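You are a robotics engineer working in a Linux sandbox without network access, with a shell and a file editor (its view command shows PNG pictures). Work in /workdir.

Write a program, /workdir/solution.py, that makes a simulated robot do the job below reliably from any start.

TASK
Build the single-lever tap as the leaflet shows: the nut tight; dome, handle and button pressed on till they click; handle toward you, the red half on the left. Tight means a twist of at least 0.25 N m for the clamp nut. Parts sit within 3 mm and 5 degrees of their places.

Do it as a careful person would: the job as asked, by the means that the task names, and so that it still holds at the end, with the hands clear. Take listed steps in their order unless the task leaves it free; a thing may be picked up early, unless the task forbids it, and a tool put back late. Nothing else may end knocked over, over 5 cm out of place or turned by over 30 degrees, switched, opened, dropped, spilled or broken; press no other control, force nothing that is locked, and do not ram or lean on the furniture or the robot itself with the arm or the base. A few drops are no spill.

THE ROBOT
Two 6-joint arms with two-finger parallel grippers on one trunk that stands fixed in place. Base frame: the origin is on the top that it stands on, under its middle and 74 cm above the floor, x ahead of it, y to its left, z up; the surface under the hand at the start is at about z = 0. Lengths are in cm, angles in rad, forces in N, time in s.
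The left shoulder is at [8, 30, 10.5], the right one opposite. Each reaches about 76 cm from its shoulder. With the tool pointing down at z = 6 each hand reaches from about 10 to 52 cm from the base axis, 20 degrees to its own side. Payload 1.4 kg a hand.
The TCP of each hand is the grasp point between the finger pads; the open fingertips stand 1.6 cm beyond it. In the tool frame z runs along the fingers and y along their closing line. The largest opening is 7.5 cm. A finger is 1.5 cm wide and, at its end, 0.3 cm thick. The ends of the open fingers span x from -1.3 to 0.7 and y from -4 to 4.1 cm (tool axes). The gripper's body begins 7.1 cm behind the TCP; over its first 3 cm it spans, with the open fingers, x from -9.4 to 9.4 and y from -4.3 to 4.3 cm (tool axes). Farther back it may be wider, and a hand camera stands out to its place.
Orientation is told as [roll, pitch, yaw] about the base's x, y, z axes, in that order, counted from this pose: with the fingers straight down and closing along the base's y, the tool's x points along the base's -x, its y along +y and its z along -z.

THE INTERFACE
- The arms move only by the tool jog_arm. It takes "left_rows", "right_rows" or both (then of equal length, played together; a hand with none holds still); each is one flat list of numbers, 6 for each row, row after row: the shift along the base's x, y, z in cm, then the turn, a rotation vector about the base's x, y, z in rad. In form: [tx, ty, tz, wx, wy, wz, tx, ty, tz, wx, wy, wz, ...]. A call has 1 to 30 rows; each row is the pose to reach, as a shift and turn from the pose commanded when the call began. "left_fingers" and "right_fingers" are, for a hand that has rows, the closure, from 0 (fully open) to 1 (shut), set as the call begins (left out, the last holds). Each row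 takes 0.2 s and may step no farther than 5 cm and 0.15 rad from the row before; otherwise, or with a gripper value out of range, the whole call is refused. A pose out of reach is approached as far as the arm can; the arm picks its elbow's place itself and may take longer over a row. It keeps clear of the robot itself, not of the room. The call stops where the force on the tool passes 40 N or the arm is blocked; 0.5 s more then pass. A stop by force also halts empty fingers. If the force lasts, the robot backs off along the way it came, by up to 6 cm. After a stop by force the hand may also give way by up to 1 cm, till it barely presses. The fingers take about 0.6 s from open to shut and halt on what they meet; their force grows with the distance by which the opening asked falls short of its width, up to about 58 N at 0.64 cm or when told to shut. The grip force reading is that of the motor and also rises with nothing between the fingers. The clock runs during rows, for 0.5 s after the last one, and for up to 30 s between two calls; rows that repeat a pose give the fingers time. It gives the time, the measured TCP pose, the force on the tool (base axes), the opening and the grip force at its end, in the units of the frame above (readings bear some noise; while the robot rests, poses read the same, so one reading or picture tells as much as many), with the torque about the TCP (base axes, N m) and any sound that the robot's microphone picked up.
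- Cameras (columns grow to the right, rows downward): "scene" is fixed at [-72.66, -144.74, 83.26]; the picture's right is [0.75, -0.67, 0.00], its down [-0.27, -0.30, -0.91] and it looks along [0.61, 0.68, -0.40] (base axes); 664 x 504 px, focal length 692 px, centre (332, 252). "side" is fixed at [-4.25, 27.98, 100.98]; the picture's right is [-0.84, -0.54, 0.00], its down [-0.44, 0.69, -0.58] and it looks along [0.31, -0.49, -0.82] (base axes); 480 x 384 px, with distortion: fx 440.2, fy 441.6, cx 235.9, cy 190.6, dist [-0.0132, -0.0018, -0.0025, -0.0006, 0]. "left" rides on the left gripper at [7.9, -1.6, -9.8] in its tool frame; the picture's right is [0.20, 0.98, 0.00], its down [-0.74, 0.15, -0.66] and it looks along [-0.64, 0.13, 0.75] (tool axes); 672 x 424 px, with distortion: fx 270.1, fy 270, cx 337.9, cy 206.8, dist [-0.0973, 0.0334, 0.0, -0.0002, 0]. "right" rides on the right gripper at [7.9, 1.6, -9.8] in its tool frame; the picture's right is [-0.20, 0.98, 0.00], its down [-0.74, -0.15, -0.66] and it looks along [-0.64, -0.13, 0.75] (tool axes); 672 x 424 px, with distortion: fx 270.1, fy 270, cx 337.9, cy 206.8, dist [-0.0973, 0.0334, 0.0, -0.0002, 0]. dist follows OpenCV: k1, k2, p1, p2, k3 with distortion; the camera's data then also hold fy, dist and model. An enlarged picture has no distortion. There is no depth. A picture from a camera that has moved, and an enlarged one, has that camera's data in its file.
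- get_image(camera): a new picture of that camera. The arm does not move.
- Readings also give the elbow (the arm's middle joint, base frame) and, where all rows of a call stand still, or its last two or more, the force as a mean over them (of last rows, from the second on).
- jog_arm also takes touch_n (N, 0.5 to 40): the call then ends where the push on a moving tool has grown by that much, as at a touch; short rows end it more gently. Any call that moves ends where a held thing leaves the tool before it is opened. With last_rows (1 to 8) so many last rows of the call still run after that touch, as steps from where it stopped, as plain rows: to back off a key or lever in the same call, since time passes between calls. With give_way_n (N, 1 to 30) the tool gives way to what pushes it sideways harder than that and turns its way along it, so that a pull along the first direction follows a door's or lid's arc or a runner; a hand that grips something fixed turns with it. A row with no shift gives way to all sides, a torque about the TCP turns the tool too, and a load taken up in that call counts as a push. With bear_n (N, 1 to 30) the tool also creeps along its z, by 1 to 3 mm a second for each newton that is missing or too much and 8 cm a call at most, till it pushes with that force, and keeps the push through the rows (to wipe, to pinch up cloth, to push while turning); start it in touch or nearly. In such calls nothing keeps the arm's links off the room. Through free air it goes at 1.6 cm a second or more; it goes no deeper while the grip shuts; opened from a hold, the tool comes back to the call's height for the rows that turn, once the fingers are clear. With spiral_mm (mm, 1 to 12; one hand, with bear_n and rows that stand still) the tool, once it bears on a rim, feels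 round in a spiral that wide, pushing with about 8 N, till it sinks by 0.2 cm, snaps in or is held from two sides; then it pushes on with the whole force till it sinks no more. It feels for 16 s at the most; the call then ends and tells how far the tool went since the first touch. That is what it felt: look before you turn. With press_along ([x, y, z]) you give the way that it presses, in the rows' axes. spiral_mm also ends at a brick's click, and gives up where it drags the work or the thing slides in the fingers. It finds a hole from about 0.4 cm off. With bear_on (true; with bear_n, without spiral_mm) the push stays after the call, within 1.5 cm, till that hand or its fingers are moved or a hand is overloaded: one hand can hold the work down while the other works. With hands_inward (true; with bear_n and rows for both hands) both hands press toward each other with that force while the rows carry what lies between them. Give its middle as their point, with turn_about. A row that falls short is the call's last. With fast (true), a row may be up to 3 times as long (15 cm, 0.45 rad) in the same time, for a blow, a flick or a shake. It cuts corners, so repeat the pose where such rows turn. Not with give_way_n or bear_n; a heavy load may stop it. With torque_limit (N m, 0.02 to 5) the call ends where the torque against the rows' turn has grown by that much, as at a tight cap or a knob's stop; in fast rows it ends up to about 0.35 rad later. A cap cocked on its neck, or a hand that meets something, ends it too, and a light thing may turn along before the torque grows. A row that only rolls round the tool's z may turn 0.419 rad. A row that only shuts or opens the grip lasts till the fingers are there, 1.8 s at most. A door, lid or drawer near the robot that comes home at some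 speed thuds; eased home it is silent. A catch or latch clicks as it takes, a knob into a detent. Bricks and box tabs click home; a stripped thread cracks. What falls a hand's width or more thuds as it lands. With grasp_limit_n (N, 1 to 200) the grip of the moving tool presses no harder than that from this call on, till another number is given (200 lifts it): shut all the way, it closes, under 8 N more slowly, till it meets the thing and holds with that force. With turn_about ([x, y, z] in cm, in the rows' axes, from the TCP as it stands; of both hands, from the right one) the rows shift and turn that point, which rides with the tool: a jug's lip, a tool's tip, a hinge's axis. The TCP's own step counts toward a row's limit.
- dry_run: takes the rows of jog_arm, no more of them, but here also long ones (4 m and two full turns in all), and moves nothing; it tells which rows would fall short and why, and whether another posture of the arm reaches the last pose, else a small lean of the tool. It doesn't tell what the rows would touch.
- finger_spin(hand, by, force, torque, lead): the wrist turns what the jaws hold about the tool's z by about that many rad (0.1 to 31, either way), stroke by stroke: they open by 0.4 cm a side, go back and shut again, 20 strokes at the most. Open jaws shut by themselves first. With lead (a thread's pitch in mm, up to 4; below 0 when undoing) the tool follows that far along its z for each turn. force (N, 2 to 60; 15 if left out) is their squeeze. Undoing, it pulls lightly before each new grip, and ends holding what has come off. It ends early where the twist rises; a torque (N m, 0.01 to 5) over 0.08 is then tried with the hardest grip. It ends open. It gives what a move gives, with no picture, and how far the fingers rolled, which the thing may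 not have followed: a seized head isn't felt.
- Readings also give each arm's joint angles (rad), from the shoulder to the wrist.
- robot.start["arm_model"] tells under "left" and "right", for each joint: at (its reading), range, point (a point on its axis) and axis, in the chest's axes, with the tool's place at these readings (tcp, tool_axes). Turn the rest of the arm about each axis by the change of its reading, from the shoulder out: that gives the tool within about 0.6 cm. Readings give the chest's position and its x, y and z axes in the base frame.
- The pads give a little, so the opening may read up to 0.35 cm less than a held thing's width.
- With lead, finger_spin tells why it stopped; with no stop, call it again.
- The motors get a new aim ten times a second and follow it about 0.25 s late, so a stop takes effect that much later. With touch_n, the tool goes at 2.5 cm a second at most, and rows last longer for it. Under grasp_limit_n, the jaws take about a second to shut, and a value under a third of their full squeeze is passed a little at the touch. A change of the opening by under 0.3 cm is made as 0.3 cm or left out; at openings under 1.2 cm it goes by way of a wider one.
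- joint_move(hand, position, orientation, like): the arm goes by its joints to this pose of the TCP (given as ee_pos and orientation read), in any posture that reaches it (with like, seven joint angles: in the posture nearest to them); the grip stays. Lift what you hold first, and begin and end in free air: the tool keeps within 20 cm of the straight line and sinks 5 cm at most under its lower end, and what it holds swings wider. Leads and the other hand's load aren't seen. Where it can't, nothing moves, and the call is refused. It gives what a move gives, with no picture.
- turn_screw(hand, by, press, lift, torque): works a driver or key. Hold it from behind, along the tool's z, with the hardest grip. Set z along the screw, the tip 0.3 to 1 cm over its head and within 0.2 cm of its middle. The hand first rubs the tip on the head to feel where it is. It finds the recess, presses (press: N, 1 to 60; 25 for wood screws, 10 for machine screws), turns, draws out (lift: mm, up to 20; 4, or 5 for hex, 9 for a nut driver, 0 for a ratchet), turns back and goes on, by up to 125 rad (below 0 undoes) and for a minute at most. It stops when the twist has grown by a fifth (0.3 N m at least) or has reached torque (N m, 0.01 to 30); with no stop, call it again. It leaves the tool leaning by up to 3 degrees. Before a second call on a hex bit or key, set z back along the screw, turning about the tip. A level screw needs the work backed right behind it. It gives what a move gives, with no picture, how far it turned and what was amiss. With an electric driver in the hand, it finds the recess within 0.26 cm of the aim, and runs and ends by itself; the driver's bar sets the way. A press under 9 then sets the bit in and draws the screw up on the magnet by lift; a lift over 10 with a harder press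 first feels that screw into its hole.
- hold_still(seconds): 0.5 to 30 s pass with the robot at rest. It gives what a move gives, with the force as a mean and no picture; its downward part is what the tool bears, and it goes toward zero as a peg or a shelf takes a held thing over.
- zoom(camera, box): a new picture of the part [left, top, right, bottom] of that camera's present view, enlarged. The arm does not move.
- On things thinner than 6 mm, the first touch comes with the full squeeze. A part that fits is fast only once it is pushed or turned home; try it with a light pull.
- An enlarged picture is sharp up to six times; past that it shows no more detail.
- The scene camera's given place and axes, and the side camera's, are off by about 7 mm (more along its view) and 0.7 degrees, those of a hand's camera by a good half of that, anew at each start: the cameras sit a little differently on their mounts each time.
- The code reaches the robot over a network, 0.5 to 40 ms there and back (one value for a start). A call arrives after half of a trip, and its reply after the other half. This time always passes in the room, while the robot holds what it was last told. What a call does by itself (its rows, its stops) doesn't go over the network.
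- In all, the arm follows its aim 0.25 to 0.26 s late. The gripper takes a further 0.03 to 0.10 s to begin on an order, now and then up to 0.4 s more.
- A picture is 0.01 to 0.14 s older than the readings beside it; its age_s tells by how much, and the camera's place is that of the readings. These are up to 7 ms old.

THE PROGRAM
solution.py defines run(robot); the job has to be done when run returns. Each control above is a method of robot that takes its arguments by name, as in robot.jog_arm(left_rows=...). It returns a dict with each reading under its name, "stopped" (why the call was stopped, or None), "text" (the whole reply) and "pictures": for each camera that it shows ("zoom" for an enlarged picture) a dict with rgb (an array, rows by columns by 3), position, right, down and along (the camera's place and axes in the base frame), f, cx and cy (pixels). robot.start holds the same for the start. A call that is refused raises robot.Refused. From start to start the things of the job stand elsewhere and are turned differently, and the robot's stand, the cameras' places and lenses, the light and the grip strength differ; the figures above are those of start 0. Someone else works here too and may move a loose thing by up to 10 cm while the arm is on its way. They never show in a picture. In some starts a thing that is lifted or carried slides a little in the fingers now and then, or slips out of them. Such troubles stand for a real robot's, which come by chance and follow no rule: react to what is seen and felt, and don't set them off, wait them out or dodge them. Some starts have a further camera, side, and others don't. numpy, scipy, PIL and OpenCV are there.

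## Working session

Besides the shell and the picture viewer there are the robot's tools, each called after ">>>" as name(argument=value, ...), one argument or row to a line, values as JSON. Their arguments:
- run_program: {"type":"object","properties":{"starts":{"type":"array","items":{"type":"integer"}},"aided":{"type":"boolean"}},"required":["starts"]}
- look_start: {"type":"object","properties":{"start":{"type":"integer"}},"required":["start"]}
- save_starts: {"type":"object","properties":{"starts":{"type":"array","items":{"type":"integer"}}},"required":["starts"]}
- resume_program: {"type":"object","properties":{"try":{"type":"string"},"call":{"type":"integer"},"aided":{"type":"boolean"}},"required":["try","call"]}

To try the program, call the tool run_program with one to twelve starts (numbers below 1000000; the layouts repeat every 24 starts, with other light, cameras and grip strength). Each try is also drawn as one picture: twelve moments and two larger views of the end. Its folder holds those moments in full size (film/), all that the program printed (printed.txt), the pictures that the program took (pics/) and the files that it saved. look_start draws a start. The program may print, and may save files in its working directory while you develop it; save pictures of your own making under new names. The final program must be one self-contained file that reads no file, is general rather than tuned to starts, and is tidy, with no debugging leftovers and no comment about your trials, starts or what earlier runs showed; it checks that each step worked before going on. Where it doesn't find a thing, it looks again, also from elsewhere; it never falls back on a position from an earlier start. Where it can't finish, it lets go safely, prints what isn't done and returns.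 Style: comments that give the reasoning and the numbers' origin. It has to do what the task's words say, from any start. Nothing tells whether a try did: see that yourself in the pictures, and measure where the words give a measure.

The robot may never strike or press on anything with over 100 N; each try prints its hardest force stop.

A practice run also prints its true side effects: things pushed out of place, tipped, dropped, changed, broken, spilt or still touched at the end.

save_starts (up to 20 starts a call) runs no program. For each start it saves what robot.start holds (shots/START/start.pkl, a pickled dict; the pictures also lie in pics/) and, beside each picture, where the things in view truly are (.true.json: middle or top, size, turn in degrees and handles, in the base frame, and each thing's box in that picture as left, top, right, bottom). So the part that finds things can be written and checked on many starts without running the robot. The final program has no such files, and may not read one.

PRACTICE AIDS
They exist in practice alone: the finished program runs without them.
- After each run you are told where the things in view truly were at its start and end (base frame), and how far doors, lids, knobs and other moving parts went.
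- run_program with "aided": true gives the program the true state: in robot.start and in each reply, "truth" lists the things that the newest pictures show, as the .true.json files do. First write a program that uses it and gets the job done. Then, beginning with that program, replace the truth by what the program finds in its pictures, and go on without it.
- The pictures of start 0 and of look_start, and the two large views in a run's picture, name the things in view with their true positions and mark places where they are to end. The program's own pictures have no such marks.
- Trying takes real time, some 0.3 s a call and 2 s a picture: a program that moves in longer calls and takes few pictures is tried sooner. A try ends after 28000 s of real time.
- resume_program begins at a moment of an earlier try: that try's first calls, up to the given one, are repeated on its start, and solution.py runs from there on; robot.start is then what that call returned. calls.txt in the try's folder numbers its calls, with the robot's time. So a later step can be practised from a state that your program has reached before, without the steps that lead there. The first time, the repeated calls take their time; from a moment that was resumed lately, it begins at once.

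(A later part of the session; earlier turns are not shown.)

```bash
cd /workdir && cat src/h_plan.py src/e_space.py
```

```text
# ------------------------------------------------------------ choosing grasps
class Part:
    """How a kind of part is held and how it goes on.

    width: across the grip. lows: heights over its underside for the fingertips' lowest corner.
    top: upper end of the gripped wall. entry: height of its underside over the table where the
    close fit begins. keyed: whether its turn matters. click: the push (N) at which it snaps home.
    """

    def __init__(self, width, lows, top, entry, keyed=False, click=0):
        self.width, self.lows, self.top, self.entry, self.keyed, self.click = width, lows, top, entry, keyed, click


PARTS = {
    "base ring": Part(5.8, (0.15,), 1.04, BODY_TOP),
    "glide ring": Part(5.5, (-0.3, 0.02), 0.36, BODY_TOP),
    "spout": Part(5.5, (2.0,), 4.7, BODY_TOP, keyed=True),
    "cartridge": Part(3.48, (2.62,), 3.4, BODY_TOP, keyed=True),
    "nut": Part(4.74, (0.7,), 2.55, 11.4),
    "dome": Part(5.5, (1.0,), 2.9, 11.9, click=25),
    "handle": Part(4.5, (0.35,), 1.7, 14.0, keyed=True, click=20),
    "button": Part(2.0, (0.15,), 0.9, 15.2, keyed=True, click=8),
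}


class Step:
    """A part's kind, the height of its underside when it is home, and the height to which it is led.

    A part that is screwed or clicks is `secured` once that has been felt or heard.
    """

    def __init__(self, kind, seat, halt):
        self.kind, self.seat, self.halt, self.part = kind, seat, halt, PARTS[kind]
        self.thing, self.secured, self.setbacks = None, kind != "nut" and not self.part.click, 0

    def home(self, yaw=0.0):
        """The part's pose on the tap. The spout hangs in its play by the weight of its tube."""
        droop = pose(rot([0, 0.031, 0]), (-0.07, 0, 0)) if self.kind == "spout" else np.eye(4)
        return flat_pose(0, 0, self.seat, yaw) @ droop


# The leaflet's order. The rings slide the last bit by themselves, where the palm would meet the
# body's top or the fingertips the part below. The nut stops at its thread, the last three at their catches.
STEPS = [("base ring", 1.8, 3.0), ("glide ring", 2.9, 3.25), ("spout", 3.35, 3.3), ("glide ring", 8.14, 8.5),
         ("cartridge", 8.0, 8.0), ("nut", 9.2, 9.65), ("dome", 8.62, 8.8), ("handle", 12.7, 12.85),
         ("button", 14.7, 14.8)]
# With this lean the wrist's centre is right over the fingertips: a push then hardly bends the wrist.
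BEST_LEAN = 0.24
LEANS = (-0.3, -0.15, 0.0, 0.12, BEST_LEAN, 0.36, 0.48, 0.6, 0.72, 0.82)
HOVER = 5.0
# The fingers come this much wider than the part; the second figure is for where things stand close.
SPARES = (1.8, 0.9)
# With a ring any lower than this, the palm comes near the body's top.
LOWEST = 3.4
# What it costs to put a part down and take it anew, on the scale of pose_cost.
REGRASP = 2.0


def pad_grasp(point, R, depth):
    """The tool pose that puts the pads, `depth` behind the fingertips, on a point."""
    return pose(R, np.array(point) - R @ [0.05, 0, TIP - depth])


class Grasps:
    """The ways to hold a kind of part: tool poses in its axes, widths and costs.

    Those of one `style` differ only by a turn about the part's axis. Those of style -1 serve only
    to move the part about: to fetch it out of a corner, to stand it up or to swivel it.
    """

    def __init__(self, kind):
        part, rows, around = PARTS[kind], [], np.arange(24) * math.pi / 12
        for style, (low, lean) in enumerate(itertools.product(part.lows, LEANS)):
            depth = min(0.7, (part.top - low) / 2)
            # A fingertip is 1.06 cm wide, so its lower corner hangs by half of that times the lean.
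            height = low + depth * math.cos(lean) + 0.53 * abs(math.sin(lean))
            if height < part.top + 0.25:
                cost = (2.5 + 0.4 * part.click) * (lean - BEST_LEAN) ** 2 + 1.5 * (low != part.lows[0])
                rows += [(pad_grasp((0, 0, height), tool_pose(UP, a, lean)[:3, :3], depth), part.width, style, cost)
                         for a in around]
        if len(SOLIDS[kind]) > 1:
            free = Space(SOLIDS[kind][1:]).clearance(carried(np.array([r[0] for r in rows]), hand_balls(part.width)))
            rows = [row for row, clear in zip(rows, free) if clear > 0.3]
        if kind == "spout":
            # Across the tube, which rises by 0.46 rad: from above, aslant, and from a side for when it lies.
            # The farther from the centre of weight, the worse.
            ways = [(0, lean) for lean in (0, 0.3, 0.6, 0.9, 1.2)] + [
                (side * about, lean) for side in (1, -1) for about in (0.6, 0.8, 1.0, 1.3, 1.57)
                for lean in (-0.3, 0, 0.3, 0.6, 0.85)]
            for x, heading, (about, lean) in itertools.product((6.0, 9.0, 13.0), (0, math.pi), ways):
                R = rot([0, -0.46, 0]) @ rot([about, 0, 0]) @ tool_pose(UP, heading, lean)[:3, :3]
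                point = (x, 0, 2.36 + 0.497 * (x - 4))
                rows.append((pad_grasp(point, R, 0.6 - 0.3 * abs(lean) * (about != 0)), 2.1, -1, 0.4 * (x - 5)))
        if kind == "handle":
            for x, heading, lean in itertools.product((4.2, 6.5), (0, math.pi), (-0.2, 0.1, 0.35, 0.6, 0.8)):
                rows.append((pad_grasp(apply(LEVER, (x, 0, 0)), tool_pose(UP, heading, lean)[:3, :3], 0.5),
                             1.6, -1, 0.4 * (x - 3)))
        own = Space(SOLIDS[kind])
        rows = [row for row in rows
                if row[2] >= 0 or own.clearance(carried(row[0], hand_balls(row[1] + SPARES[1]))) > 0.25]
        self.G, self.width, self.style, self.cost = (np.array(column) for column in zip(*rows))


grasps_of = functools.lru_cache(None)(Grasps)


def raised(T, heights):
    """Poses (..., 4, 4) at each of the heights over them, as a new first axis."""
    out = np.repeat(T[None], len(heights), 0)
    out[..., 2, 3] += np.reshape(heights, (-1,) + (1,) * (T.ndim - 2))
    return out


def pose_cost(arm, T, heights, balls, space, least=0.18):
    """How hard it is for the tool to stand at the poses (..., 4, 4) and over them; inf if it can't."""
    q, margin = arm.kin.inverse(raised(T, heights))
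    # Offsets and the wind-up for a push need about 0.06 rad of each joint's range.
    cost = np.where(margin > 0.06, 0.1 / np.maximum(margin, 0.06) + 0.12 * q[..., 5] ** 2, np.inf).max(0)
    ok = np.isfinite(cost)
    if ok.any():
        gaps = room(arm, q[:, ok], balls, space).min(0)
        cost[ok] += np.where(gaps > least, 0.25 / np.maximum(gaps, least), np.inf)
    return cost


def taking_costs(arm, kind, T, space, spare, heights=(0, 1.5, HOVER), thin=1):
    """For part poses (..., 4, 4) and each grasp the cost of going there, the fingers wider by `spare`."""
    grasps = grasps_of(kind)
    cost = np.empty(T.shape[:-2] + grasps.cost.shape)
    for width in set(grasps.width):
        these = grasps.width == width
        cost[..., these] = pose_cost(arm, T[..., None, :, :] @ grasps.G[these], heights,
                                     hand_balls(min(width + spare, FULL_OPENING))[::thin], space)
    return cost


def stack_top(cell, but=None):
    return max([BODY_TOP] + [T[2, 3] + shape_of(thing.kind).vertices[:, 2].max()
                             for thing, T in cell.stack.items() if thing.kind != "spout" and thing is not but])


def planning_space(cell, arm, but=None):
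    return cell.space(arm, but, parked(cell.other(arm)))


class Plan:
    """The cheapest transfer of a thing, given for each arm and grasp the costs of the rest of the way.

    A final plan ends on the tap, and its target is in the tap's axes.
    """

    def __init__(self, cell, thing, taking, onward, targets, final):
        total, grasps = taking + onward, grasps_of(thing.kind)
        spare, a, number = np.unravel_index(total.argmin(), total.shape)
        self.thing, self.arm, self.cost, self.final = thing, cell.arms[a], total.min(), final
        if self.cost == math.inf:
            # The nearer hand may yet find a way by a closer look.
            self.arm = min(cell.arms, key=lambda arm: norm(arm.kin.base - cell.pose_of(thing)[:2, 3]))
        self.grasp, self.width, self.target = grasps.G[number], grasps.width[number], targets[a, number]
        self.opening = min(self.width + SPARES[spare], FULL_OPENING)


def reaching_costs(cell, thing, whim):
    """The cost of taking a thing, for each of the SPARES, arms and grasps.

    After a setback a random share, up to `whim`, leads to another grasp than the one that failed.
    """
    spaces = [planning_space(cell, arm) for arm in cell.arms]
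    cost = np.array([[taking_costs(arm, thing.kind, cell.pose_of(thing), space, spare) + 0.8 * k
                      for arm, space in zip(cell.arms, spaces)] for k, spare in enumerate(SPARES)])
    return cost + whim * cell.chance.random(cost.shape[1:]) + whim * cell.chance.random((2, 1))


def turning_room(thing):
    """The nut needs room to be turned; 0.8 rad each way gives strokes of a quarter turn at least."""
    return (0, -0.8, 0.8) if thing.kind == "nut" else (0,)


def fitting_costs(cell, arm, thing, step):
    """For each grasp the cost of fitting the part with it, and the part's pose on the tap then."""
    grasps, home = grasps_of(thing.kind), pose(p=(0, 0, step.seat))
    G, style = grasps.G, grasps.style
    heights = (max(LOWEST - step.seat, 0), stack_top(cell, thing) + 1.5 - step.seat)
    balls, space = hand_balls(step.part.width + 0.8), planning_space(cell, arm, thing)
    cost = np.max([pose_cost(arm, cell.tap @ flat_pose(0, 0, step.seat, turn) @ G, heights, balls, space)
                   for turn in turning_room(thing)], 0)
    cost = np.where(style >= 0, cost + grasps.cost, np.inf)
    best = np.arange(len(G))
    if not step.part.keyed:
        best = np.array([np.flatnonzero(style == s)[cost[style == s].argmin()] for s in style])
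    return cost[best], home @ G[best] @ np.linalg.inv(G)


def placements(cell, thing):
    """Poses in which a part could be put down: at free spots between the things, which are surely on the table."""
    bases = np.array([arm.kin.base for arm in cell.arms])
    hull = cv2.convexHull(np.float32([*bases, *(T[:2, 3] for _, T in cell.standing())]))
    spots = np.array([(x, y, 0.5) for x in range(0, 70, 2) for y in range(-70, 71, 2)
                      if cv2.pointPolygonTest(hull, (x, y), True) > -2])
    space, shape = cell.space(but=thing), shape_of(thing.kind, 24)
    reach = np.linalg.norm(spots[:, None, :2] - bases, axis=2)
    # Wide gaps are best, and about 38 cm from an arm's foot, or from both.
    worth = np.minimum(space.distance(spots) - shape.radius, 6) - 0.3 * np.abs(reach - 38).min(1)
    worth -= 0.08 * np.maximum(reach.max(1) - 45, 0)
    poses = []
    for _ in range(8):
        spot = spots[worth.argmax()]
        worth[np.linalg.norm(spots - spot, axis=1) < 7] = -np.inf
        for turn, rest in itertools.product(np.arange(12) * math.pi / 6, SET_DOWN[thing.kind]):
            T = flat_pose(*spot[:2], 0, turn) @ shifted(rest, -apply(rest, shape.middle) * (1, 1, 0))
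            if space.clearance(part_balls(thing.kind, T)) > 1.5:
                poses.append(T)
    return np.array(poses).reshape(-1, 4, 4)


def onward_costs(cell, thing, direct):
    """For each arm and grasp the least cost of getting the part home over the table, and where it is put first."""
    poses, grasps = placements(cell, thing), grasps_of(thing.kind)
    if not len(poses):
        return np.full_like(direct, np.inf), np.zeros(direct.shape + (4, 4))
    # At a free spot every third ball of the hand tells enough; the part itself is in no grasp's way.
    there = np.array([taking_costs(arm, thing.kind, poses, planning_space(cell, arm, thing), SPARES[1], (0, HOVER), 3)
                      for arm in cell.arms])
    holding = direct
    for _ in range(3):
        lying = (there + holding[:, None]).min((0, 2))
        via = there + lying[:, None] + REGRASP + np.where(grasps.style < 0, grasps.cost, grasps.cost / 3)
        holding = np.minimum(direct, via.min(1))
    return via.min(1), poses[via.argmin(1)]


def plan_fitting(cell, thing, step):
    """The way of a loose part onto the tap: straight, or first to where it can be taken better."""
    taking = reaching_costs(cell, thing, 0.5 * step.setbacks)
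    direct, targets = (np.array(column) for column in zip(*(fitting_costs(cell, arm, thing, step) for arm in cell.arms)))
    plans = [Plan(cell, thing, taking, direct, targets, True)]
    if plans[0].cost > taking.min() + direct.min() + REGRASP + 1:
        plans.append(Plan(cell, thing, taking, *onward_costs(cell, thing, direct), False))
    return min(plans, key=lambda plan: plan.cost)


def plan_on_tap(cell, step, target, swivel):
    """A grasp for a part that is on the tap, to swivel it or else to push it on to the target."""
    thing, grasps = step.thing, grasps_of(step.kind)
    lowest = shifted(target, max(LOWEST - target[2, 3], 0) * UP)
    way = np.array([cell.tap @ flat_pose(0, 0, 0, turn) @ blend(cell.stack[thing], lowest, share)
                    for share in (0.5, 1) for turn in turning_room(thing)])
    onward = np.array([taking_costs(arm, step.kind, way, planning_space(cell, arm, thing), SPARES[1]).max(0)
                       for arm in cell.arms])
    onward += np.where(grasps.style < 0, 0 if swivel else np.inf, grasps.cost)
    return Plan(cell, thing, reaching_costs(cell, thing, 0.5 * step.setbacks), onward,
                np.broadcast_to(target, onward.shape + (4, 4)), True)
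# ----------------------------------------------------------------- free space
# A solid is (pose, half sizes, whether it is round about its z, radius of a skin round it).
def cuboid(lo, hi, T=np.eye(4)):
    return T @ pose(p=np.add(lo, hi) / 2), np.subtract(hi, lo) / 2, False, 0.0


def drum(r, z0, z1):
    return pose(p=(0, 0, (z0 + z1) / 2)), np.array([r, 1e3, (z1 - z0) / 2]), True, 0.0


def capsule(a, b, r):
    z = unit(np.subtract(b, a))
    x = unit(np.cross(z, [0.3, 0.5, 0.8]))
    T = pose(np.stack([x, np.cross(z, x), z], 1), np.add(a, b) / 2)
    return T, np.array([0, 0, norm(np.subtract(b, a)) / 2]), False, r


TUBE = [(x, 0, z) for x, z in (SPOUT_PATH[k] for k in (1, 2, 3, 6, 9))]
SOLIDS = {
    "base ring": [drum(2.9, 0, 1.1)],
    "glide ring": [drum(2.76, 0, 0.4)],
    "spout": [drum(2.75, 0, 4.76)] + [capsule(a, b, 1.05) for a, b in zip(TUBE, TUBE[1:])],
    "cartridge": [drum(1.75, 0, 3.4), drum(1.2, 0, 4.6), drum(0.64, 0, 6.0),
                  cuboid((1.6, -0.25, 0.2), (2.01, 0.25, 3.27))],
    "nut": [drum(2.37, 0, 2.6)],
    "dome": [drum(2.75, 0, 3.63)],
    "handle": [drum(2.25, 0, 1.98), drum(0.4, 0, 2.56), cuboid((1.5, -0.8, -0.3), (8.62, 0.8, 0.3), LEVER)],
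    "button": [drum(1, 0, 1)],
    "tap": [cuboid((-5.5, -7, 0), (5.5, 7, BOARD_TOP)), cuboid((-1.3, -9.4, 0), (1.3, 9.4, 0.6)),
            drum(2.1, 0, BODY_TOP)],
    "peg board": [cuboid((-4, -4.5, 0), (18, 4.5, 1.2)), drum(1.9, 0, 5.8)],
    "ribbed board": [cuboid((-8.5, -3.5, 0), (8.5, 3.5, 0.8))]
    + [cuboid((x - 0.4, -3.3, 0), (x + 0.4, 3.3, 1.6)) for x in (-5.7, -3.3, 3.3, 5.7)],
    # The sheet with 1 cm to spare, and the stand behind it.
    "leaflet": [cuboid((-3, -22, 0), (1, 22, 30.7), SHEET), cuboid((-20, -22, 0), (-6, 22, 13))],
}


def solids_at(kind, T):
    return [(T @ A, *rest) for A, *rest in SOLIDS[kind]]


class Space:
    """Distances from balls (x, y, z, radius) to a set of solids."""

    def __init__(self, solids):
        poses, half, self.round, skin = (np.array(column) for column in zip(*solids))
        self.axes, self.places = poses[:, :3, :3].astype(np.float32), poses[:, :3, 3].astype(np.float32)
        self.half, self.skin = half.astype(np.float32), skin.astype(np.float32)

    def distance(self, P):
        flat, best = P.reshape(-1, 3).astype(np.float32), np.inf
        for axes, place, half, is_round, skin in zip(self.axes, self.places, self.half, self.round, self.skin):
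            x, y, z = np.abs(axes.T @ (flat - place).T)
            x, y, z = (np.sqrt(x * x + y * y) if is_round else x) - half[0], y - half[1], z - half[2]
            outside = np.sqrt(np.maximum(x, 0) ** 2 + np.maximum(y, 0) ** 2 + np.maximum(z, 0) ** 2)
            best = np.minimum(best, outside + np.minimum(np.maximum(np.maximum(x, y), z), 0) - skin)
        return best.reshape(P.shape[:-1])

    def clearance(self, balls):
        return (self.distance(balls[..., :3]) - balls[..., 3]).min(-1)


def finger_balls(opening):
    """Balls that fill the fingers; they grow toward the palm, where the hand's place is less sure."""
    table, balls = np.array(FINGER[::-1]), []
    for z in (1.45, 0.9, 0.2, -0.7, -1.8, -3.2, -4.8):
        x0, x1, inner, outer = (np.interp(z, table[:, 0], table[:, k]) for k in (1, 2, 3, 4))
        r, spare = (outer - inner) / 2, 0.08 * (1.45 - z)
        for x in np.linspace(x0 + r, x1 - r, int((x1 - x0) / (0.45 + 1.5 * r)) + 2):
            balls += [(x, side * (opening / 2 + inner + r + spare), z, r + spare) for side in (1, -1)]
    return np.array(balls)


# Palm, gripper motor, camera bracket and camera, from the robot's description and its pictures.
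PALM_BALLS = np.array([(x, y, -8.7, 1.9) for x in (-7.8, -5.2, -2.7, -0.2) for y in (-4.2, -1.4, 1.4, 4.2)]
                      + [(-4.4, 0, -12.5, 3.6), (4.3, 0, -11.8, 1.6), (8.6, -1.3, -10.6, 2.3), (8.6, 1.3, -10.6, 2.3)])


def hand_balls(opening):
    return np.concatenate([finger_balls(opening), PALM_BALLS])


def part_balls(kind, T):
    points = apply(T, shape_of(kind, 12).vertices)
    if kind in ("spout", "handle"):
        points = np.concatenate([points[::3], apply(T, shape_of(kind, 12).surface_points(1.6)[0])])
    _, first = np.unique(np.round(points / 1.2), axis=0, return_index=True)
    return np.c_[points[first], np.full(len(first), 0.1)]


def carried(T, balls):
    """Balls given in tool axes, for tool poses (..., 4, 4)."""
    P = balls[:, :3] @ np.swapaxes(T[..., :3, :3], -1, -2) + T[..., None, :3, 3]
    return np.concatenate([P, np.broadcast_to(balls[:, 3:], P.shape[:-1] + (1,))], -1)


def link_balls(points):
    """Balls along an arm's links, from the points of Kinematics.chain."""
    rows = [(0, 1, 0.35, 4.5), (0, 1, 0.7, 4.5), (1, 2, 0, 5.2), (1, 2, 0.25, 4.8), (1, 2, 0.5, 4.3),
            (1, 2, 0.75, 4.3), (2, 3, 0, 4.8), (3, 4, 0, 4.2), (3, 4, 0.7, 3.8)]
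    a, b, t, r = (np.array(column) for column in zip(*rows))
    P = points[..., a, :] * (1 - t[:, None]) + points[..., b, :] * t[:, None]
    return np.concatenate([P, np.broadcast_to(r[:, None], P.shape[:-1] + (1,))], -1)


def arm_rods(kin, q):
    """Rods (from, to, radius) round an arm's links, its wrist motors and its hand camera."""
    T, (shoulder, elbow, wrist, centre, motor) = kin.chain(q)
    return [(np.append(kin.base, 0), shoulder, 4.5), (shoulder, elbow, 4.0), (elbow, wrist, 4.5),
            (wrist, centre, 3.5), (centre, motor, 3.3), (apply(T, (-2, 0, -13)), apply(T, (8.8, 0, -10.6)), 1.0),
            (apply(T, (8.8, -1.7, -10.8)), apply(T, (8.8, 1.7, -10.8)), 1.8)]


def own_clearance(kin, points, balls):
    """How far balls (..., n, 4) stay from the arm's own foot and upper arm."""
    foot = np.broadcast_to(np.append(kin.base, 0), points[..., 0, :].shape)
    best = np.inf
    for a, b, r in ((foot, points[..., 0, :], 5.0), (points[..., 0, :], points[..., 1, :], 3.5)):
        d, to = (b - a)[..., None, :], balls[..., :3] - a[..., None, :]
        t = np.clip((to * d).sum(-1, keepdims=True) / (d * d).sum(-1, keepdims=True), 0, 1)
        best = np.minimum(best, (np.linalg.norm(to - t * d, axis=-1) - r - balls[..., 3]).min(-1))
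    return best
```

```bash
cd /workdir && cat src/i_find.py src/j_survey.py
```

```text
# -------------------------------------------------------------- finding things
# What things stand on; these two are never explained away.
TABLE, BOARD = PAPER + 1, PAPER + 2
# How each kind comes to rest, apart from its turn about the upright. The spout sits on its peg,
# stands on its hub and its nose, or lies on either side.
RESTS = {kind: [np.eye(4)] for kind in SOLIDS}
RESTS["glide ring"] = [pose(p=(0, 0, 1.6))]
RESTS["spout"] = [pose(p=(0, 0, 1.2)), pose(rot([0, 0.35, 0]), (0, 0, 0.94))] + [
    pose(rot([side * math.pi / 2, 0, 0]) @ rot([0, 0, -0.1 * side]), (0, 0, 2.75)) for side in (1, -1)]
USUAL = {kind: len(rests) for kind, rests in RESTS.items()}
# The further rests are tried only for a thing that has gone from its place.
RESTS["glide ring"].append(np.eye(4))
# The rests in which a part may be put down on the bare table.
SET_DOWN = {kind: [np.eye(4)] for kind in PARTS}
SET_DOWN["spout"] = RESTS["spout"][1:4]
ROUND = ("base ring", "glide ring", "nut", "dome")
# Things that look the same after half a turn.
TWOFOLD = ("tap", "ribbed board")


def rest_of(kind, T):
    return int(np.argmin([norm((T - rest)[2] * (1, 1, 1, 0.2)) for rest in RESTS[kind]]))


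def at_rest(kind, T):
    """The pose without the height and tilt that a fit's errors gave it."""
    if kind == "spout":
        return T
    rest = RESTS[kind][rest_of(kind, T)]
    return flat_pose(T[0, 3], T[1, 3], 0, yaw_of(T @ inv(rest))) @ rest


def ramp(x, none, full):
    return np.clip((x - none) / (full - none), 0, 1)


def colour_maps(view):
    """For each material how much each pixel looks like it, 0 to 1.

    The measures are log(red/green) and log(blue/green); the limits lie between the clusters that
    the materials form in them. The teal table serves as the reference for cast and brightness.
    """
    red, green, blue = np.log(view.smooth + 8).transpose(2, 0, 1)
    u, v = red - green, blue - green
    teal = (u < -0.2) & (np.abs(v - 0.04) < 0.15)
    cast, level = (np.median(v[teal]) - 0.04, np.median(green[teal])) if teal.sum() > 500 else (0, 4.7)
    u, v, light = u + cast, v - cast, green - level
    yellow = -v - 1.7 * u
    maps = {TABLE: ramp(u, -0.07, -0.15) * ramp(np.abs(v - 0.04), 0.2, 0.12),
            BLUE: ramp(v, 0.18, 0.3), RED: ramp(u + np.minimum(v, 0), 0.15, 0.3),
            BRASS: ramp(yellow, 0.06, 0.18) * ramp(v, -0.12, -0.22),
            WOOD: ramp(v, -0.07, -0.15) * ramp(u, 0, 0.05) * ramp(yellow, 0.25, 0.12)}
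    coloured = np.maximum.reduce([maps[m] for m in (BLUE, RED, BRASS, WOOD)])
    maps[CHROME] = (1 - maps[TABLE]) * (1 - 0.8 * coloured)
    maps[WHITE] = (1 - maps[TABLE]) * (1 - coloured) * ramp(light, 0.1, 0.45)
    maps[YELLOW], maps[BOARD] = np.maximum(maps[BRASS], maps[WOOD]), maps[WOOD]
    return maps


def silhouette(view, bodies, grow):
    """The pixels that (shape, pose in the camera's axes) bodies cover, and `grow` more round them."""
    mask = np.zeros(view.rgb.shape[:2], np.uint8)
    for shape, A in bodies:
        corners = apply(A, shape.vertices)[shape.quads]
        for quad in np.round(view.pixels(corners[corners[..., 2].min(1) > 0.5])).astype(np.int32):
            cv2.fillConvexPoly(mask, quad, 1)
    return cv2.dilate(mask, np.ones((2 * grow + 1,) * 2)) > 0


def spread_out(points, count):
    """`count` of the points, each taken as far as may be from those before it."""
    chosen, far = [], np.full(len(points), np.inf)
    for _ in range(count):
        chosen.append(points[far.argmax()])
        far = np.minimum(far, np.linalg.norm(points - chosen[-1], axis=1))
    return np.array(chosen)


_templates = {}


def template(kind, rest):
    """Groups (material, points): the thing's own materials, then a band of the ground round it.

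    A point of the surface lies within the outline from every side, so one template serves all
    views. Of chrome only the top counts, for its sides mirror the table. A point of the band has
    two heights: the thing may hide its foot or its top, but never both.
    """
    if (kind, rest) not in _templates:
        shape, T = shape_of(kind, 24), RESTS[kind][rest]
        P, face = shape.surface_points(math.sqrt(shape.areas.sum() / 3000))
        P, material, up = apply(T, P), shape.material[face], shape.normals[face] @ T[2, :3]
        shown = (up > np.where(np.isin(material, (CHROME, WOOD)), 0.5, -0.5)) & ~np.isin(material, (BLACK, YELLOW))
        tree = cKDTree(P[:, :2])
        # Of a board, only what is clear of the things that stand on it.
        covered = np.array([P[column, 2].max() for column in tree.query_ball_point(P[:, :2], 0.35)]) > P[:, 2] + 0.3
        shown &= ~(covered & (material == WOOD))
        # A lever, a tube or a peg is a group of its own, so that it can't be missing unnoticed.
        key = 2 * material + (face >= shape.main_faces)
        keys = np.unique(key[shown])
        groups = [(k // 2, spread_out(P[shown & (key == k)], 40 // len(keys))[:, None]) for k in keys]
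        band = 0.6 + 0.06 * shape.radius
        x, y = (np.arange(P[:, k].min() - 2 * band, P[:, k].max() + 2 * band, band / 3) for k in (0, 1))
        around = np.stack(np.meshgrid(x, y), -1).reshape(-1, 2)
        around = spread_out(around[np.abs(tree.query(around)[0] - band) < band / 4], 32)
        heights = [P[column, 2] for column in tree.query_ball_point(around, 2 * band)]
        pairs = np.array([[(*p, z.min()), (*p, z.max())] for p, z in zip(around, heights)])
        groups.append((BOARD if (kind, rest) == ("glide ring", 0) else TABLE, pairs))
        _templates[kind, rest] = groups
    return _templates[kind, rest]


def borne_out(groups, evidence_at):
    """For each group of a template how well the evidence bears it out, 0 to 1; what is hidden gives 0.5."""
    means = np.array([sum(functools.reduce(np.maximum, [evidence_at(material, p) for p in pair]) for pair in points)
                      / len(points) for material, points in groups])
    return np.maximum(0.5 + 0.5 * means, 0)


class Sight:
    """What one picture says about the table's top: evidence for each material, from -1 to 1.

    Pixels that the robot hides, or that a known thing explains, say 0.
    """
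    RANGE = 85.0

    def __init__(self, view):
        self.view, maps = view, colour_maps(view)
        free = ~silhouette(view, view.blockers, 3)
        self.evidence = {m: ((2 * p - 1) * free).astype(np.float32) for m, p in maps.items()}
        # Teal things in the room are small beside the table.
        teal = cv2.morphologyEx(((maps[TABLE] > 0.5) & free).astype(np.uint8), cv2.MORPH_OPEN, np.ones((5, 5)))
        _, labels, stats, _ = cv2.connectedComponentsWithStats(teal)
        areas = np.r_[0, stats[1:, cv2.CC_STAT_AREA]]
        v, u = np.nonzero((areas > max(0.1 * areas.max(), 500))[labels][::3, ::3])
        self.table_pixels = 3 * np.stack([u, v], 1).astype(np.int32)
        # Beyond the table's outline the walls look like chrome and the floor like wood.
        over = np.zeros(free.shape, np.uint8)
        if len(u):
            cv2.fillConvexPoly(over, cv2.convexHull(self.table_pixels), 1)
        for m in (CHROME, WHITE, WOOD, RED):
            self.evidence[m] = np.where(over, self.evidence[m], np.minimum(self.evidence[m], 0))

    def table_points(self):
        P = self.view.on_level(self.table_pixels, 0)
        return P[np.linalg.norm(P - self.view.eye, axis=1) < self.RANGE, :2]

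    def explain(self, shape, T):
        """Takes a found thing out of the evidence for its own materials."""
        body, own = (shape, inv(self.view.T) @ T), set(shape.material)
        mask, pale = silhouette(self.view, [body], 2), {CHROME, WHITE}
        for m, evidence in self.evidence.items():
            if m in (TABLE, BOARD):
                evidence[mask] = np.maximum(evidence[mask], 0.3)
            elif m in own or PAPER in own or m in pale and own & pale:
                evidence[mask] = np.minimum(evidence[mask], 0)
        self.view.blockers.append(body)

    def explained(self):
        return [(shape, self.view.T @ A) for shape, A in self.view.blockers[2:]]

    def agreement(self, kind, T):
        rest = rest_of(kind, T)
        T = T @ inv(RESTS[kind][rest])

        def evidence_at(material, point):
            uv = self.view.project(apply(T, point))
            return self.evidence[material][round(uv[1]), round(uv[0])] if self.view.inside(uv, 0) else 0.0
        shares = borne_out(template(kind, rest), evidence_at)
        return math.sqrt(shares.mean() * shares.min())

    def candidates(self, kind, rest, count, near=None, reach=None):
        """The likeliest poses of a kind on the table, or within `reach` of the place `near`."""
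        view, shape, points = self.view, shape_of(kind, 24), self.table_points()
        if len(points) < 50:
            return []
        step = 0.3 if shape.radius < 2 else 0.5 if shape.radius < 8 else 0.7
        hull = cv2.convexHull(points.astype(np.float32))[:, 0]
        lo, hi = hull.min(0) - 4, hull.max(0) + 4
        if near is not None:
            lo, hi = np.maximum(lo, near[:2] - reach), np.minimum(hi, near[:2] + reach)
        if (hi - lo).min() < 2 * step:
            return []
        nx, ny = ((hi - lo) / step).astype(int)
        pad = int(2.2 * shape.radius / step) + 8
        allowed = cv2.fillConvexPoly(np.zeros((ny, nx), np.uint8), np.round((hull - lo) / step).astype(np.int32), 1)
        allowed = cv2.dilate(allowed, np.ones((int(8 / step),) * 2))
        K = np.array([[view.f, 0, view.centre[0]], [0, view.f, view.centre[1]], [0, 0, 1]])
        A, levels = inv(view.T), {}

        def from_above(material, cell):
            """For each place on the grid the evidence at a point that lies `cell` steps off it."""
            i, j, h = cell
            if (material, h) not in levels:
                H = K @ np.c_[A[:3, :2] * step, apply(A, np.append(lo - pad * step, h * step))]
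                levels[material, h] = cv2.warpPerspective(self.evidence[material], H, (nx + 2 * pad, ny + 2 * pad),
                                                          flags=cv2.INTER_LINEAR | cv2.WARP_INVERSE_MAP)
            return levels[material, h][pad + j:pad + j + ny, pad + i:pad + i + nx]

        turns = 1 if kind in ROUND else 12 if shape.radius < 5 else 48
        yaws = np.arange(turns // (1 + (kind in TWOFOLD))) * 2 * math.pi / turns
        groups = template(kind, rest)
        votes = allowed * np.array([
            borne_out([(m, np.round(points @ rot([0, 0, yaw]).T / step).astype(int).tolist()) for m, points in groups],
                      from_above).prod(0) for yaw in yaws]) ** (1 / len(groups))
        found, apart = [], int(max(2.5, 0.25 * shape.radius) / step)
        for _ in range(count):
            k, j, i = np.unravel_index(votes.argmax(), votes.shape)
            if votes[k, j, i] < 0.55:
                break
            found.append(flat_pose(*(lo + step * np.array([i, j])), 0, yaws[k]) @ RESTS[kind][rest])
            votes[:, max(j - apart, 0):j + apart + 1, max(i - apart, 0):i + apart + 1] = 0
        return found


# Where the leaflet's title and twelve drawings darken the paper, in squares of 1.5 cm.
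PRINT = np.array([[".+#".index(c) for c in row] for row in """
    .+###############+..........
    .++++++++++++++++...........
    ....+.......++.....++....++.
    ....##....++....++.....++...
    ...+##+...##...++#+...+##...
    .######.+###+..+###+..+##+..
    ..+###++++#+++++##+++.+#++..
    .......++++++++++++++...+...
    .......+.....+.....+#.....+.
    ..........+.................
    ...++.....+.....##.....##...
    ...##.....++....+#.....##...
    ...++....+++....+#.....#+...
    .......+.....+..+....++++...
    .......+.....+...#....+##+..
    ...+............+#....####..
    ..........+.....+#+...+##+..
    ...++..........#####........
    ..++#+...+++....+##+........
    """.split()], np.float32)


def match_print(view, planes):
    """Lays a picture onto leaning planes, and slides the leaflet's print over each; gives the best Fit.

    The print may slide 30 cm sideways, and 4.5 cm up or down to make up for the camera's error of pitch.
    """
    (rows, columns), up, sideways = PRINT.shape, 3, 20
    i, j = np.mgrid[-up:rows + up, -sideways:columns + sideways]
    grid = apply(SHEET, np.stack([0 * i, 1.5 * j - 20.25, 28.95 - 1.5 * i], -1))
    uv = np.concatenate([view.project(apply(T, grid)) for T in planes]).astype(np.float32)
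    # Brass, wood and grey all are darkest in blue.
    ink = -np.log(cv2.GaussianBlur(view.smooth[..., 2], (0, 0), 2) + 8)
    free = (~silhouette(view, view.blockers, 5)).astype(np.float32)
    ink, free = (cv2.remap(layer, uv, None, cv2.INTER_NEAREST) for layer in (ink - ink.mean(), free))
    # A normalised correlation over the squares that show.
    n, p, pp, k, kp, kk = (cv2.matchTemplate(free * ink ** a, PRINT ** b, cv2.TM_CCORR)
                           for a, b in ((0, 0), (0, 1), (0, 2), (1, 0), (1, 1), (2, 0)))
    match = (n * kp - k * p) / np.sqrt(np.maximum((n * pp - p * p) * (n * kk - k * k), 1))
    match *= np.sqrt(np.clip(n / (0.4 * PRINT.size), 0, 1)) * (np.arange(len(n)) % len(i) <= 2 * up)[:, None]
    row, column = np.unravel_index(match.argmax(), match.shape)
    slid = SHEET[:3, :3] @ (0, 1.5 * (column - sideways), 1.5 * (up - row % len(i)))
    return Fit(planes[row // len(i)] @ pose(p=slid), float(match.max()))
# ------------------------------------------------------------- looking around
# Large things first: once they are explained, their pieces can't pass for small ones.
STAGES = [("tap",), ("peg board", "ribbed board"), ("spout",), ("glide ring",),
          ("base ring", "nut", "dome", "handle", "cartridge", "button")]


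def freedom_of(kind, shift=1.5):
    """How far a thing may be from its guessed rest; the spout may lie on other things."""
    if kind == "spout":
        return spread((shift, shift, 0.6), 0.08, 0.12)
    return spread((shift, shift, 0.03), 0.004, 0.15)


def rated(sight, kind, fit):
    """Gives a fit its quality: mainly from its edges, less for wrong colours or for showing only in part."""
    # Wood before wood and chrome that mirrors the table leave some edges faint even in a right fit.
    edges = fit.score / {"ribbed board": 0.85, "dome": 0.92, "spout": 0.92}.get(kind, 1) * min(fit.count / 40, 1)
    fit.kind, fit.colour = kind, sight.agreement(kind, fit.T)
    colours = ramp(fit.colour, 0.35, 0.5) * (0.8 + 0.2 * ramp(fit.colour, 0.5, 0.8))
    fit.quality = edges * min(fit.share / 0.75, 1) * colours - 0.004 * fit.surprise
    if norm(fit.T[:3, 3] - sight.view.eye) > 65:
        # From so far a tube or a rib is a few pixels, and a nearer look may overrule this one.
        fit.quality = min(fit.quality, Thing.SURE - 0.03)
    return fit


def variants(kind, T):
    """Poses near T from which a fit would not get to each other by itself."""
    if kind == "tap":
        return [T @ flat_pose(0, 0, 0, a) for a in np.arange(12) * math.pi / 12]
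    if kind == "spout":
        return [T @ pose(rot([0, pitch, yaw])) for pitch in (0, -0.1, 0.1) for yaw in (0, -0.1, 0.1)]
    return [T]


def offers(cell, arm, sight, kind, rests):
    """The two best fits of a kind in a whole picture, or three where two are to be found."""
    fits = [rated(sight, kind, refine([sight.view], shape_of(kind, 24), T, cell.doubt(arm, T, freedom_of(kind)),
                                      (10, 7, 5, 3, 2)))
            for rest in range(rests) for T in sight.candidates(kind, rest, 3)]
    fits = [fit for fit in fits if fit.quality * ramp(fit.colour, 0.1, 0.7) > (0.3 if kind == "tap" else 0.42)]
    return sorted(fits, key=lambda fit: -fit.quality * fit.colour)[:2 + (kind == "glide ring")]


def colour_match(view, maps, shape, T):
    """The sum of the evidence (-1 to 1) at the shown points of a shape's painted faces, and their number."""
    P, face = shape.surface_points(shape.radius / 22)
    A = inv(view.T) @ T
    C, material = apply(A, P), shape.material[face]
    shown = shape.facing(inv(A)[:3, 3])[face] & np.isin(material, (BRASS, WOOD, BLUE, RED, YELLOW))
    shown &= view.inside(view.pixels(C))
    shown[shown] = ~view.hidden(C[shown], [(shape, A), *view.blockers])
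    u, v = np.round(view.pixels(C[shown])).astype(int).T
    # The cartridge's rib is small and all that tells its turn, so it counts threefold.
    return sum((2 * maps[m][v, u] - 1)[material[shown] == m].sum() * (3 if m == YELLOW else 1)
               for m in set(material[shown])), len(u)


def examine(cell, arm, kind, T, others, shift=1.5):
    """Fits a thing in an enlarged picture. Colours tell how the cartridge and the button are turned."""
    shape = shape_of(kind)
    view = arm.look(apply(T, shape.middle), shape.radius + 1.5)
    view.blockers += [(other, inv(view.T) @ B) for other, B in others]
    fit = search(view, shape, variants(kind, T), cell.doubt(arm, T, freedom_of(kind, shift)), keep=3)
    if kind in ("cartridge", "button"):
        maps, turns = colour_maps(view), [flat_pose(0, 0, 0, a) for a in np.arange(36) * math.pi / 18]
        match = np.array([total - count for total, count in
                          (colour_match(view, maps, shape_of(kind, 24), fit.T @ turn) for turn in turns)])
        likely = [turns[k] for k in np.argsort(-match)[:9] if match[k] >= match.max() - 12]
        fit = max((refine([view], shape, fit.T @ turn, cell.doubt(arm, T @ turn, freedom_of(kind, shift)),
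                          (10, 7, 5, 3, 2), prior=T @ turn) for turn in likely), key=lambda f: f.score)
    fit.view = view
    return fit


def blur(cell, arm, T):
    """By how many cm the arm's errors may misplace a thing at T beside the tap: twice their deviation."""
    return 2 * math.sqrt(cell.doubt(arm, T, 0, cell.tap_found).diagonal()[:3].max())


def read_leaflet(cell, arm, sight):
    """The leaflet stands behind the tap and faces whoever works here: that gives the tap's front.
    The wall is behind the leaflet, and the tap's board is clamped square to it."""
    leaflet, view, shape = cell.leaflet, sight.view, shape_of("leaflet", 24)
    if not leaflet.sure or blur(cell, arm, leaflet.T) < leaflet.blur - 0.3:
        planes = [cell.tap @ flat_pose(0, 0, 0, side + turn) @ pose(p=(-back, 0, 0))
                  for side in (0, math.pi)[:2 - leaflet.sure] for turn in np.arange(-4, 5) * 0.05
                  for back in np.arange(8, 44, 1.5)]
        match = match_print(view, planes)
        standing, freedom = at_rest("leaflet", match.T), freedom_of("leaflet", 3)
        fit = refine([view], shape, match.T, cell.doubt(arm, standing, freedom), (8, 6, 4, 3, 2), prior=standing)
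        # The print alone matches by 0.5 to 0.9, anything else by less than 0.45 and without the edges.
        if match.score + 0.2 * fit.score > 0.58 + 0.2 * leaflet.sure:
            leaflet.T = at_rest("leaflet", cell.learn(arm, view, fit, freedom) if fit.score > 0.7 else fit.T)
            leaflet.quality, leaflet.blur = 1.0, blur(cell, arm, leaflet.T) + 2 * (1 - fit.score)
            cell.calibration.x[-1] += math.pi * (cell.tap[:3, 0] @ leaflet.T[:3, 0] < 0)
            # Its stand is 19.3 cm deep; cable ducts stand out from the wall some 3 cm farther.
            rear = apply(inv(cell.tap) @ leaflet.T, [(-19.3, -21, 0), (-19.3, 21, 0)])[:, 0].min()
            cell.walls = [cuboid((rear - 100, -200, -10), (rear + 3, 200, 200), cell.tap)]
    if leaflet.sure:
        sight.explain(shape, leaflet.T)


def check_known(cell, arm, sight):
    """Explains the things that are where they were; one whose place is bare counts as lost."""
    view = sight.view
    if cell.tap_found:
        shape, others = cell.tap_shapes()
        fit = search(view, shape, [cell.tap], cell.doubt(arm, cell.tap, CLAMPED, True), others)
        total, count = colour_match(view, colour_maps(view), shape, fit.T)
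        if fit.score > 0.6 and fit.count > 80 and fit.surprise < 30 and total > 0.3 * count > 25:
            cell.learn(arm, view, fit, CLAMPED, True)
        for body in [(shape, cell.tap), *others]:
            sight.explain(*body)
        read_leaflet(cell, arm, sight)
    for thing in sorted(cell.loose(cell.leaflet), key=lambda t: -shape_of(t.kind, 24).radius):
        shape = shape_of(thing.kind, 24)
        middle = apply(inv(view.T) @ thing.T, shape.middle)
        if not thing.sure or not view.inside(view.pixels(middle), -view.f * shape.radius / max(middle[2], 5)):
            continue
        doubt = cell.doubt(arm, thing.T, freedom_of(thing.kind, max(thing.blur, 0.6)))
        fit = rated(sight, thing.kind, search(view, shape, [thing.T], doubt, keep=1))
        now = blur(cell, arm, thing.T)
        if fit.quality > 0.5:
            sight.explain(shape, fit.T)
            if fit.quality > Thing.SURE and now < thing.blur + 0.2 and norm(middle) < 25 + 4 * shape.radius:
                thing.T, thing.blur = at_rest(thing.kind, fit.T), now
        elif norm(middle) < 45 and now < 2 and sight.agreement(thing.kind, thing.T) < 0.3:
            thing.quality = 0.0
        else:
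            sight.explain(shape, thing.T)


def scan(cell, arm, thorough=False):
    """Takes a picture where the arm stands, and places all that it shows of the missing things."""
    sight = Sight(arm.look())
    check_known(cell, arm, sight)
    for stage in STAGES:
        missing = [thing for thing in cell.things if not thing.sure and thing.kind in stage]
        rests = {t.kind: len(RESTS[t.kind]) if thorough or t.T is not None and not t.quality else USUAL[t.kind]
                 for t in missing}
        if stage == ("tap",) and not cell.tap_found:
            rests = {"tap": 1}
        before, others = sight.view.T, sight.explained()
        fits = [rated(sight, kind, examine(cell, arm, kind, at_rest(kind, offer.T), others))
                for kind in rests for offer in offers(cell, arm, sight, kind, rests[kind])]
        for fit in sorted(fits, key=lambda fit: -fit.quality):
            T = sight.view.T @ inv(before) @ fit.T
            same = [t for t in cell.loose() if t.kind == fit.kind and norm(gap(t.T, T)[:3]) < 3.5]
            thing = min((t for t in same or missing if t in missing and t.kind == fit.kind),
                        key=lambda t: t.quality, default=None)
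            sure = fit.quality >= Thing.SURE
            if thing is None:
                wanted = fit.kind == "tap" and sure and not cell.tap_found
            else:
                wanted = sure or fit.quality > 0.5 and all(norm(T[:3, 3] - p) > 4 for p in thing.refuted)
            if not wanted or sight.agreement(fit.kind, T) < 0.8 * fit.colour:
                continue
            if sure and sight.view.T is before and stage in STAGES[:2]:
                T = cell.learn(arm, fit.view, fit, freedom_of(fit.kind))
                sight.view.T = fit.view.T
            if thing is None:
                cell.calibration.set_tap(arm, T)
                cell.tap_found = True
            else:
                missing.remove(thing)
                if fit.quality > thing.quality:
                    thing.T, thing.quality, thing.blur = at_rest(fit.kind, T), fit.quality, blur(cell, arm, T)
            sight.explain(shape_of(fit.kind, 24), T)
            if thing is None:
                read_leaflet(cell, arm, sight)
    return sight.view


def stance(arm, heading, out, height, lean):
    q = arm.kin.inverse(tool_pose((arm.kin.base[0] + out, arm.kin.base[1], height), 0, lean))[0]
    return np.r_[heading, q[1:]]


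def outlooks(cell, arm, centre):
    """Postures to look from. Till the wall is known the arm stays drawn in and turns only inward."""
    headings = np.arange(-2.1 if cell.walls else 0, 2.5, 0.3)
    qs = [stance(arm, h, *s) for h in headings for s in ((17, 21.5, 0.3), (16, 17.5, 0.0))]
    if cell.walls:
        bearing = math.atan2(*(centre[:2] - arm.kin.base)[::-1])
        for turn, back in itertools.product((-1.2, -0.6, 0, 0.6, 1.2), (0, 10, 20)):
            place = flat_pose(*centre[:2], 20, bearing + turn) @ pose(p=(-back, 0, 0))
            q, margin = arm.kin.inverse(tool_pose(place[:3, 3], bearing + turn, 0.1))
            qs += [q] * int(margin > 0.05)
    qs = np.array(qs)
    return qs[room(arm, qs, hand_balls(0), cell.space(arm)) > 2.5]


def shown_by(arm, q, spots):
    """How well the camera shows each spot from a posture, 0 to 1; the shut fingers hide a wedge."""
    C = apply(inv(arm.true_pose(q) @ arm.mount), spots)
    x, y = (C[:, :2] / np.maximum(C[:, 2:], 1)).T
    shown = (np.abs(x) < 1.1) & (np.abs(y) < 0.66) & (np.abs(x) > 0.08 + 0.6 * (y + 0.05)) | (
        (np.abs(x) < 0.5) & (y > -0.66) & (y < -0.25))
    return shown * ramp(np.linalg.norm(C, axis=1), 85, 30)


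def survey(cell, wanted, tries):
    """Looks from wherever most of the unseen table shows, till the wanted things are found."""
    spots = np.stack(np.meshgrid(np.arange(-18, 90, 4.0), np.arange(-90, 91, 4.0), [1.0]), -1).reshape(-1, 3)
    unseen, used = np.ones(len(spots)), []
    for count in range(tries):
        # What lies partly under something else never scores well, so the bar sinks as the search goes on.
        missing = [thing for thing in wanted if thing.quality < max(0.64 - 0.02 * max(count - 2, 0), 0.5)]
        if cell.tap_found and not missing:
            break
        gone = [thing.T[:3, 3] for thing in missing if thing.T is not None]
        # The parts lie round the tap; a moved or dropped one lies near where it was.
        centre, reach = (gone[0], 12) if gone else (cell.tap[:3, 3], 28) if cell.tap_found else ((35, 0, 0), 50)
        worth = unseen / (1 + (np.linalg.norm(spots - centre, axis=1) / (reach + 3 * count)) ** 4)
        worth *= Space(cell.walls).distance(spots) > 0 if cell.walls else 1
        choices = [((worth * shown_by(arm, q, spots)).sum() / (1 + 0.2 * norm(q - arm.read_angles())), arm, q)
                   for arm in cell.arms if arm.held is None for q in outlooks(cell, arm, centre)
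                   if not any(arm is a and norm(q - p) < 0.1 for a, p in used)]
        if not choices:
            break
        _, arm, q = max(choices, key=lambda choice: choice[0])
        used.append((arm, q))
        try:
            travel(arm, q, opening=0)
        except Setback:
            continue
        view = scan(cell, arm, thorough=count >= 8)
        C = apply(inv(view.T), spots)
        C[:, 2] = np.maximum(C[:, 2], 1)
        unseen *= 1 - 0.8 * shown_by(arm, q, spots) * ~view.hidden(C, view.blockers)


def wake_up(cell):
    """Draws both hands up and in without turning the arms, which is safe whatever stands about."""
    for arm in cell.arms:
        if arm.fit_mount(cell.robot.start["pictures"][arm.name]) < 0.6:
            arm.fit_mount(cell.call("get_image", camera=arm.name)["pictures"][arm.name])
        q = arm.kin.inverse(arm.aim)[0]
        up = arm.kin.inverse(shifted(arm.aim, (-1.5, 0, 4)))[0]
        arm.run(path_through(arm, [q, up, tucked(arm, q[0])], 3.2)[0], opening=0)
    for arm in cell.arms:
        scan(cell, arm)
```

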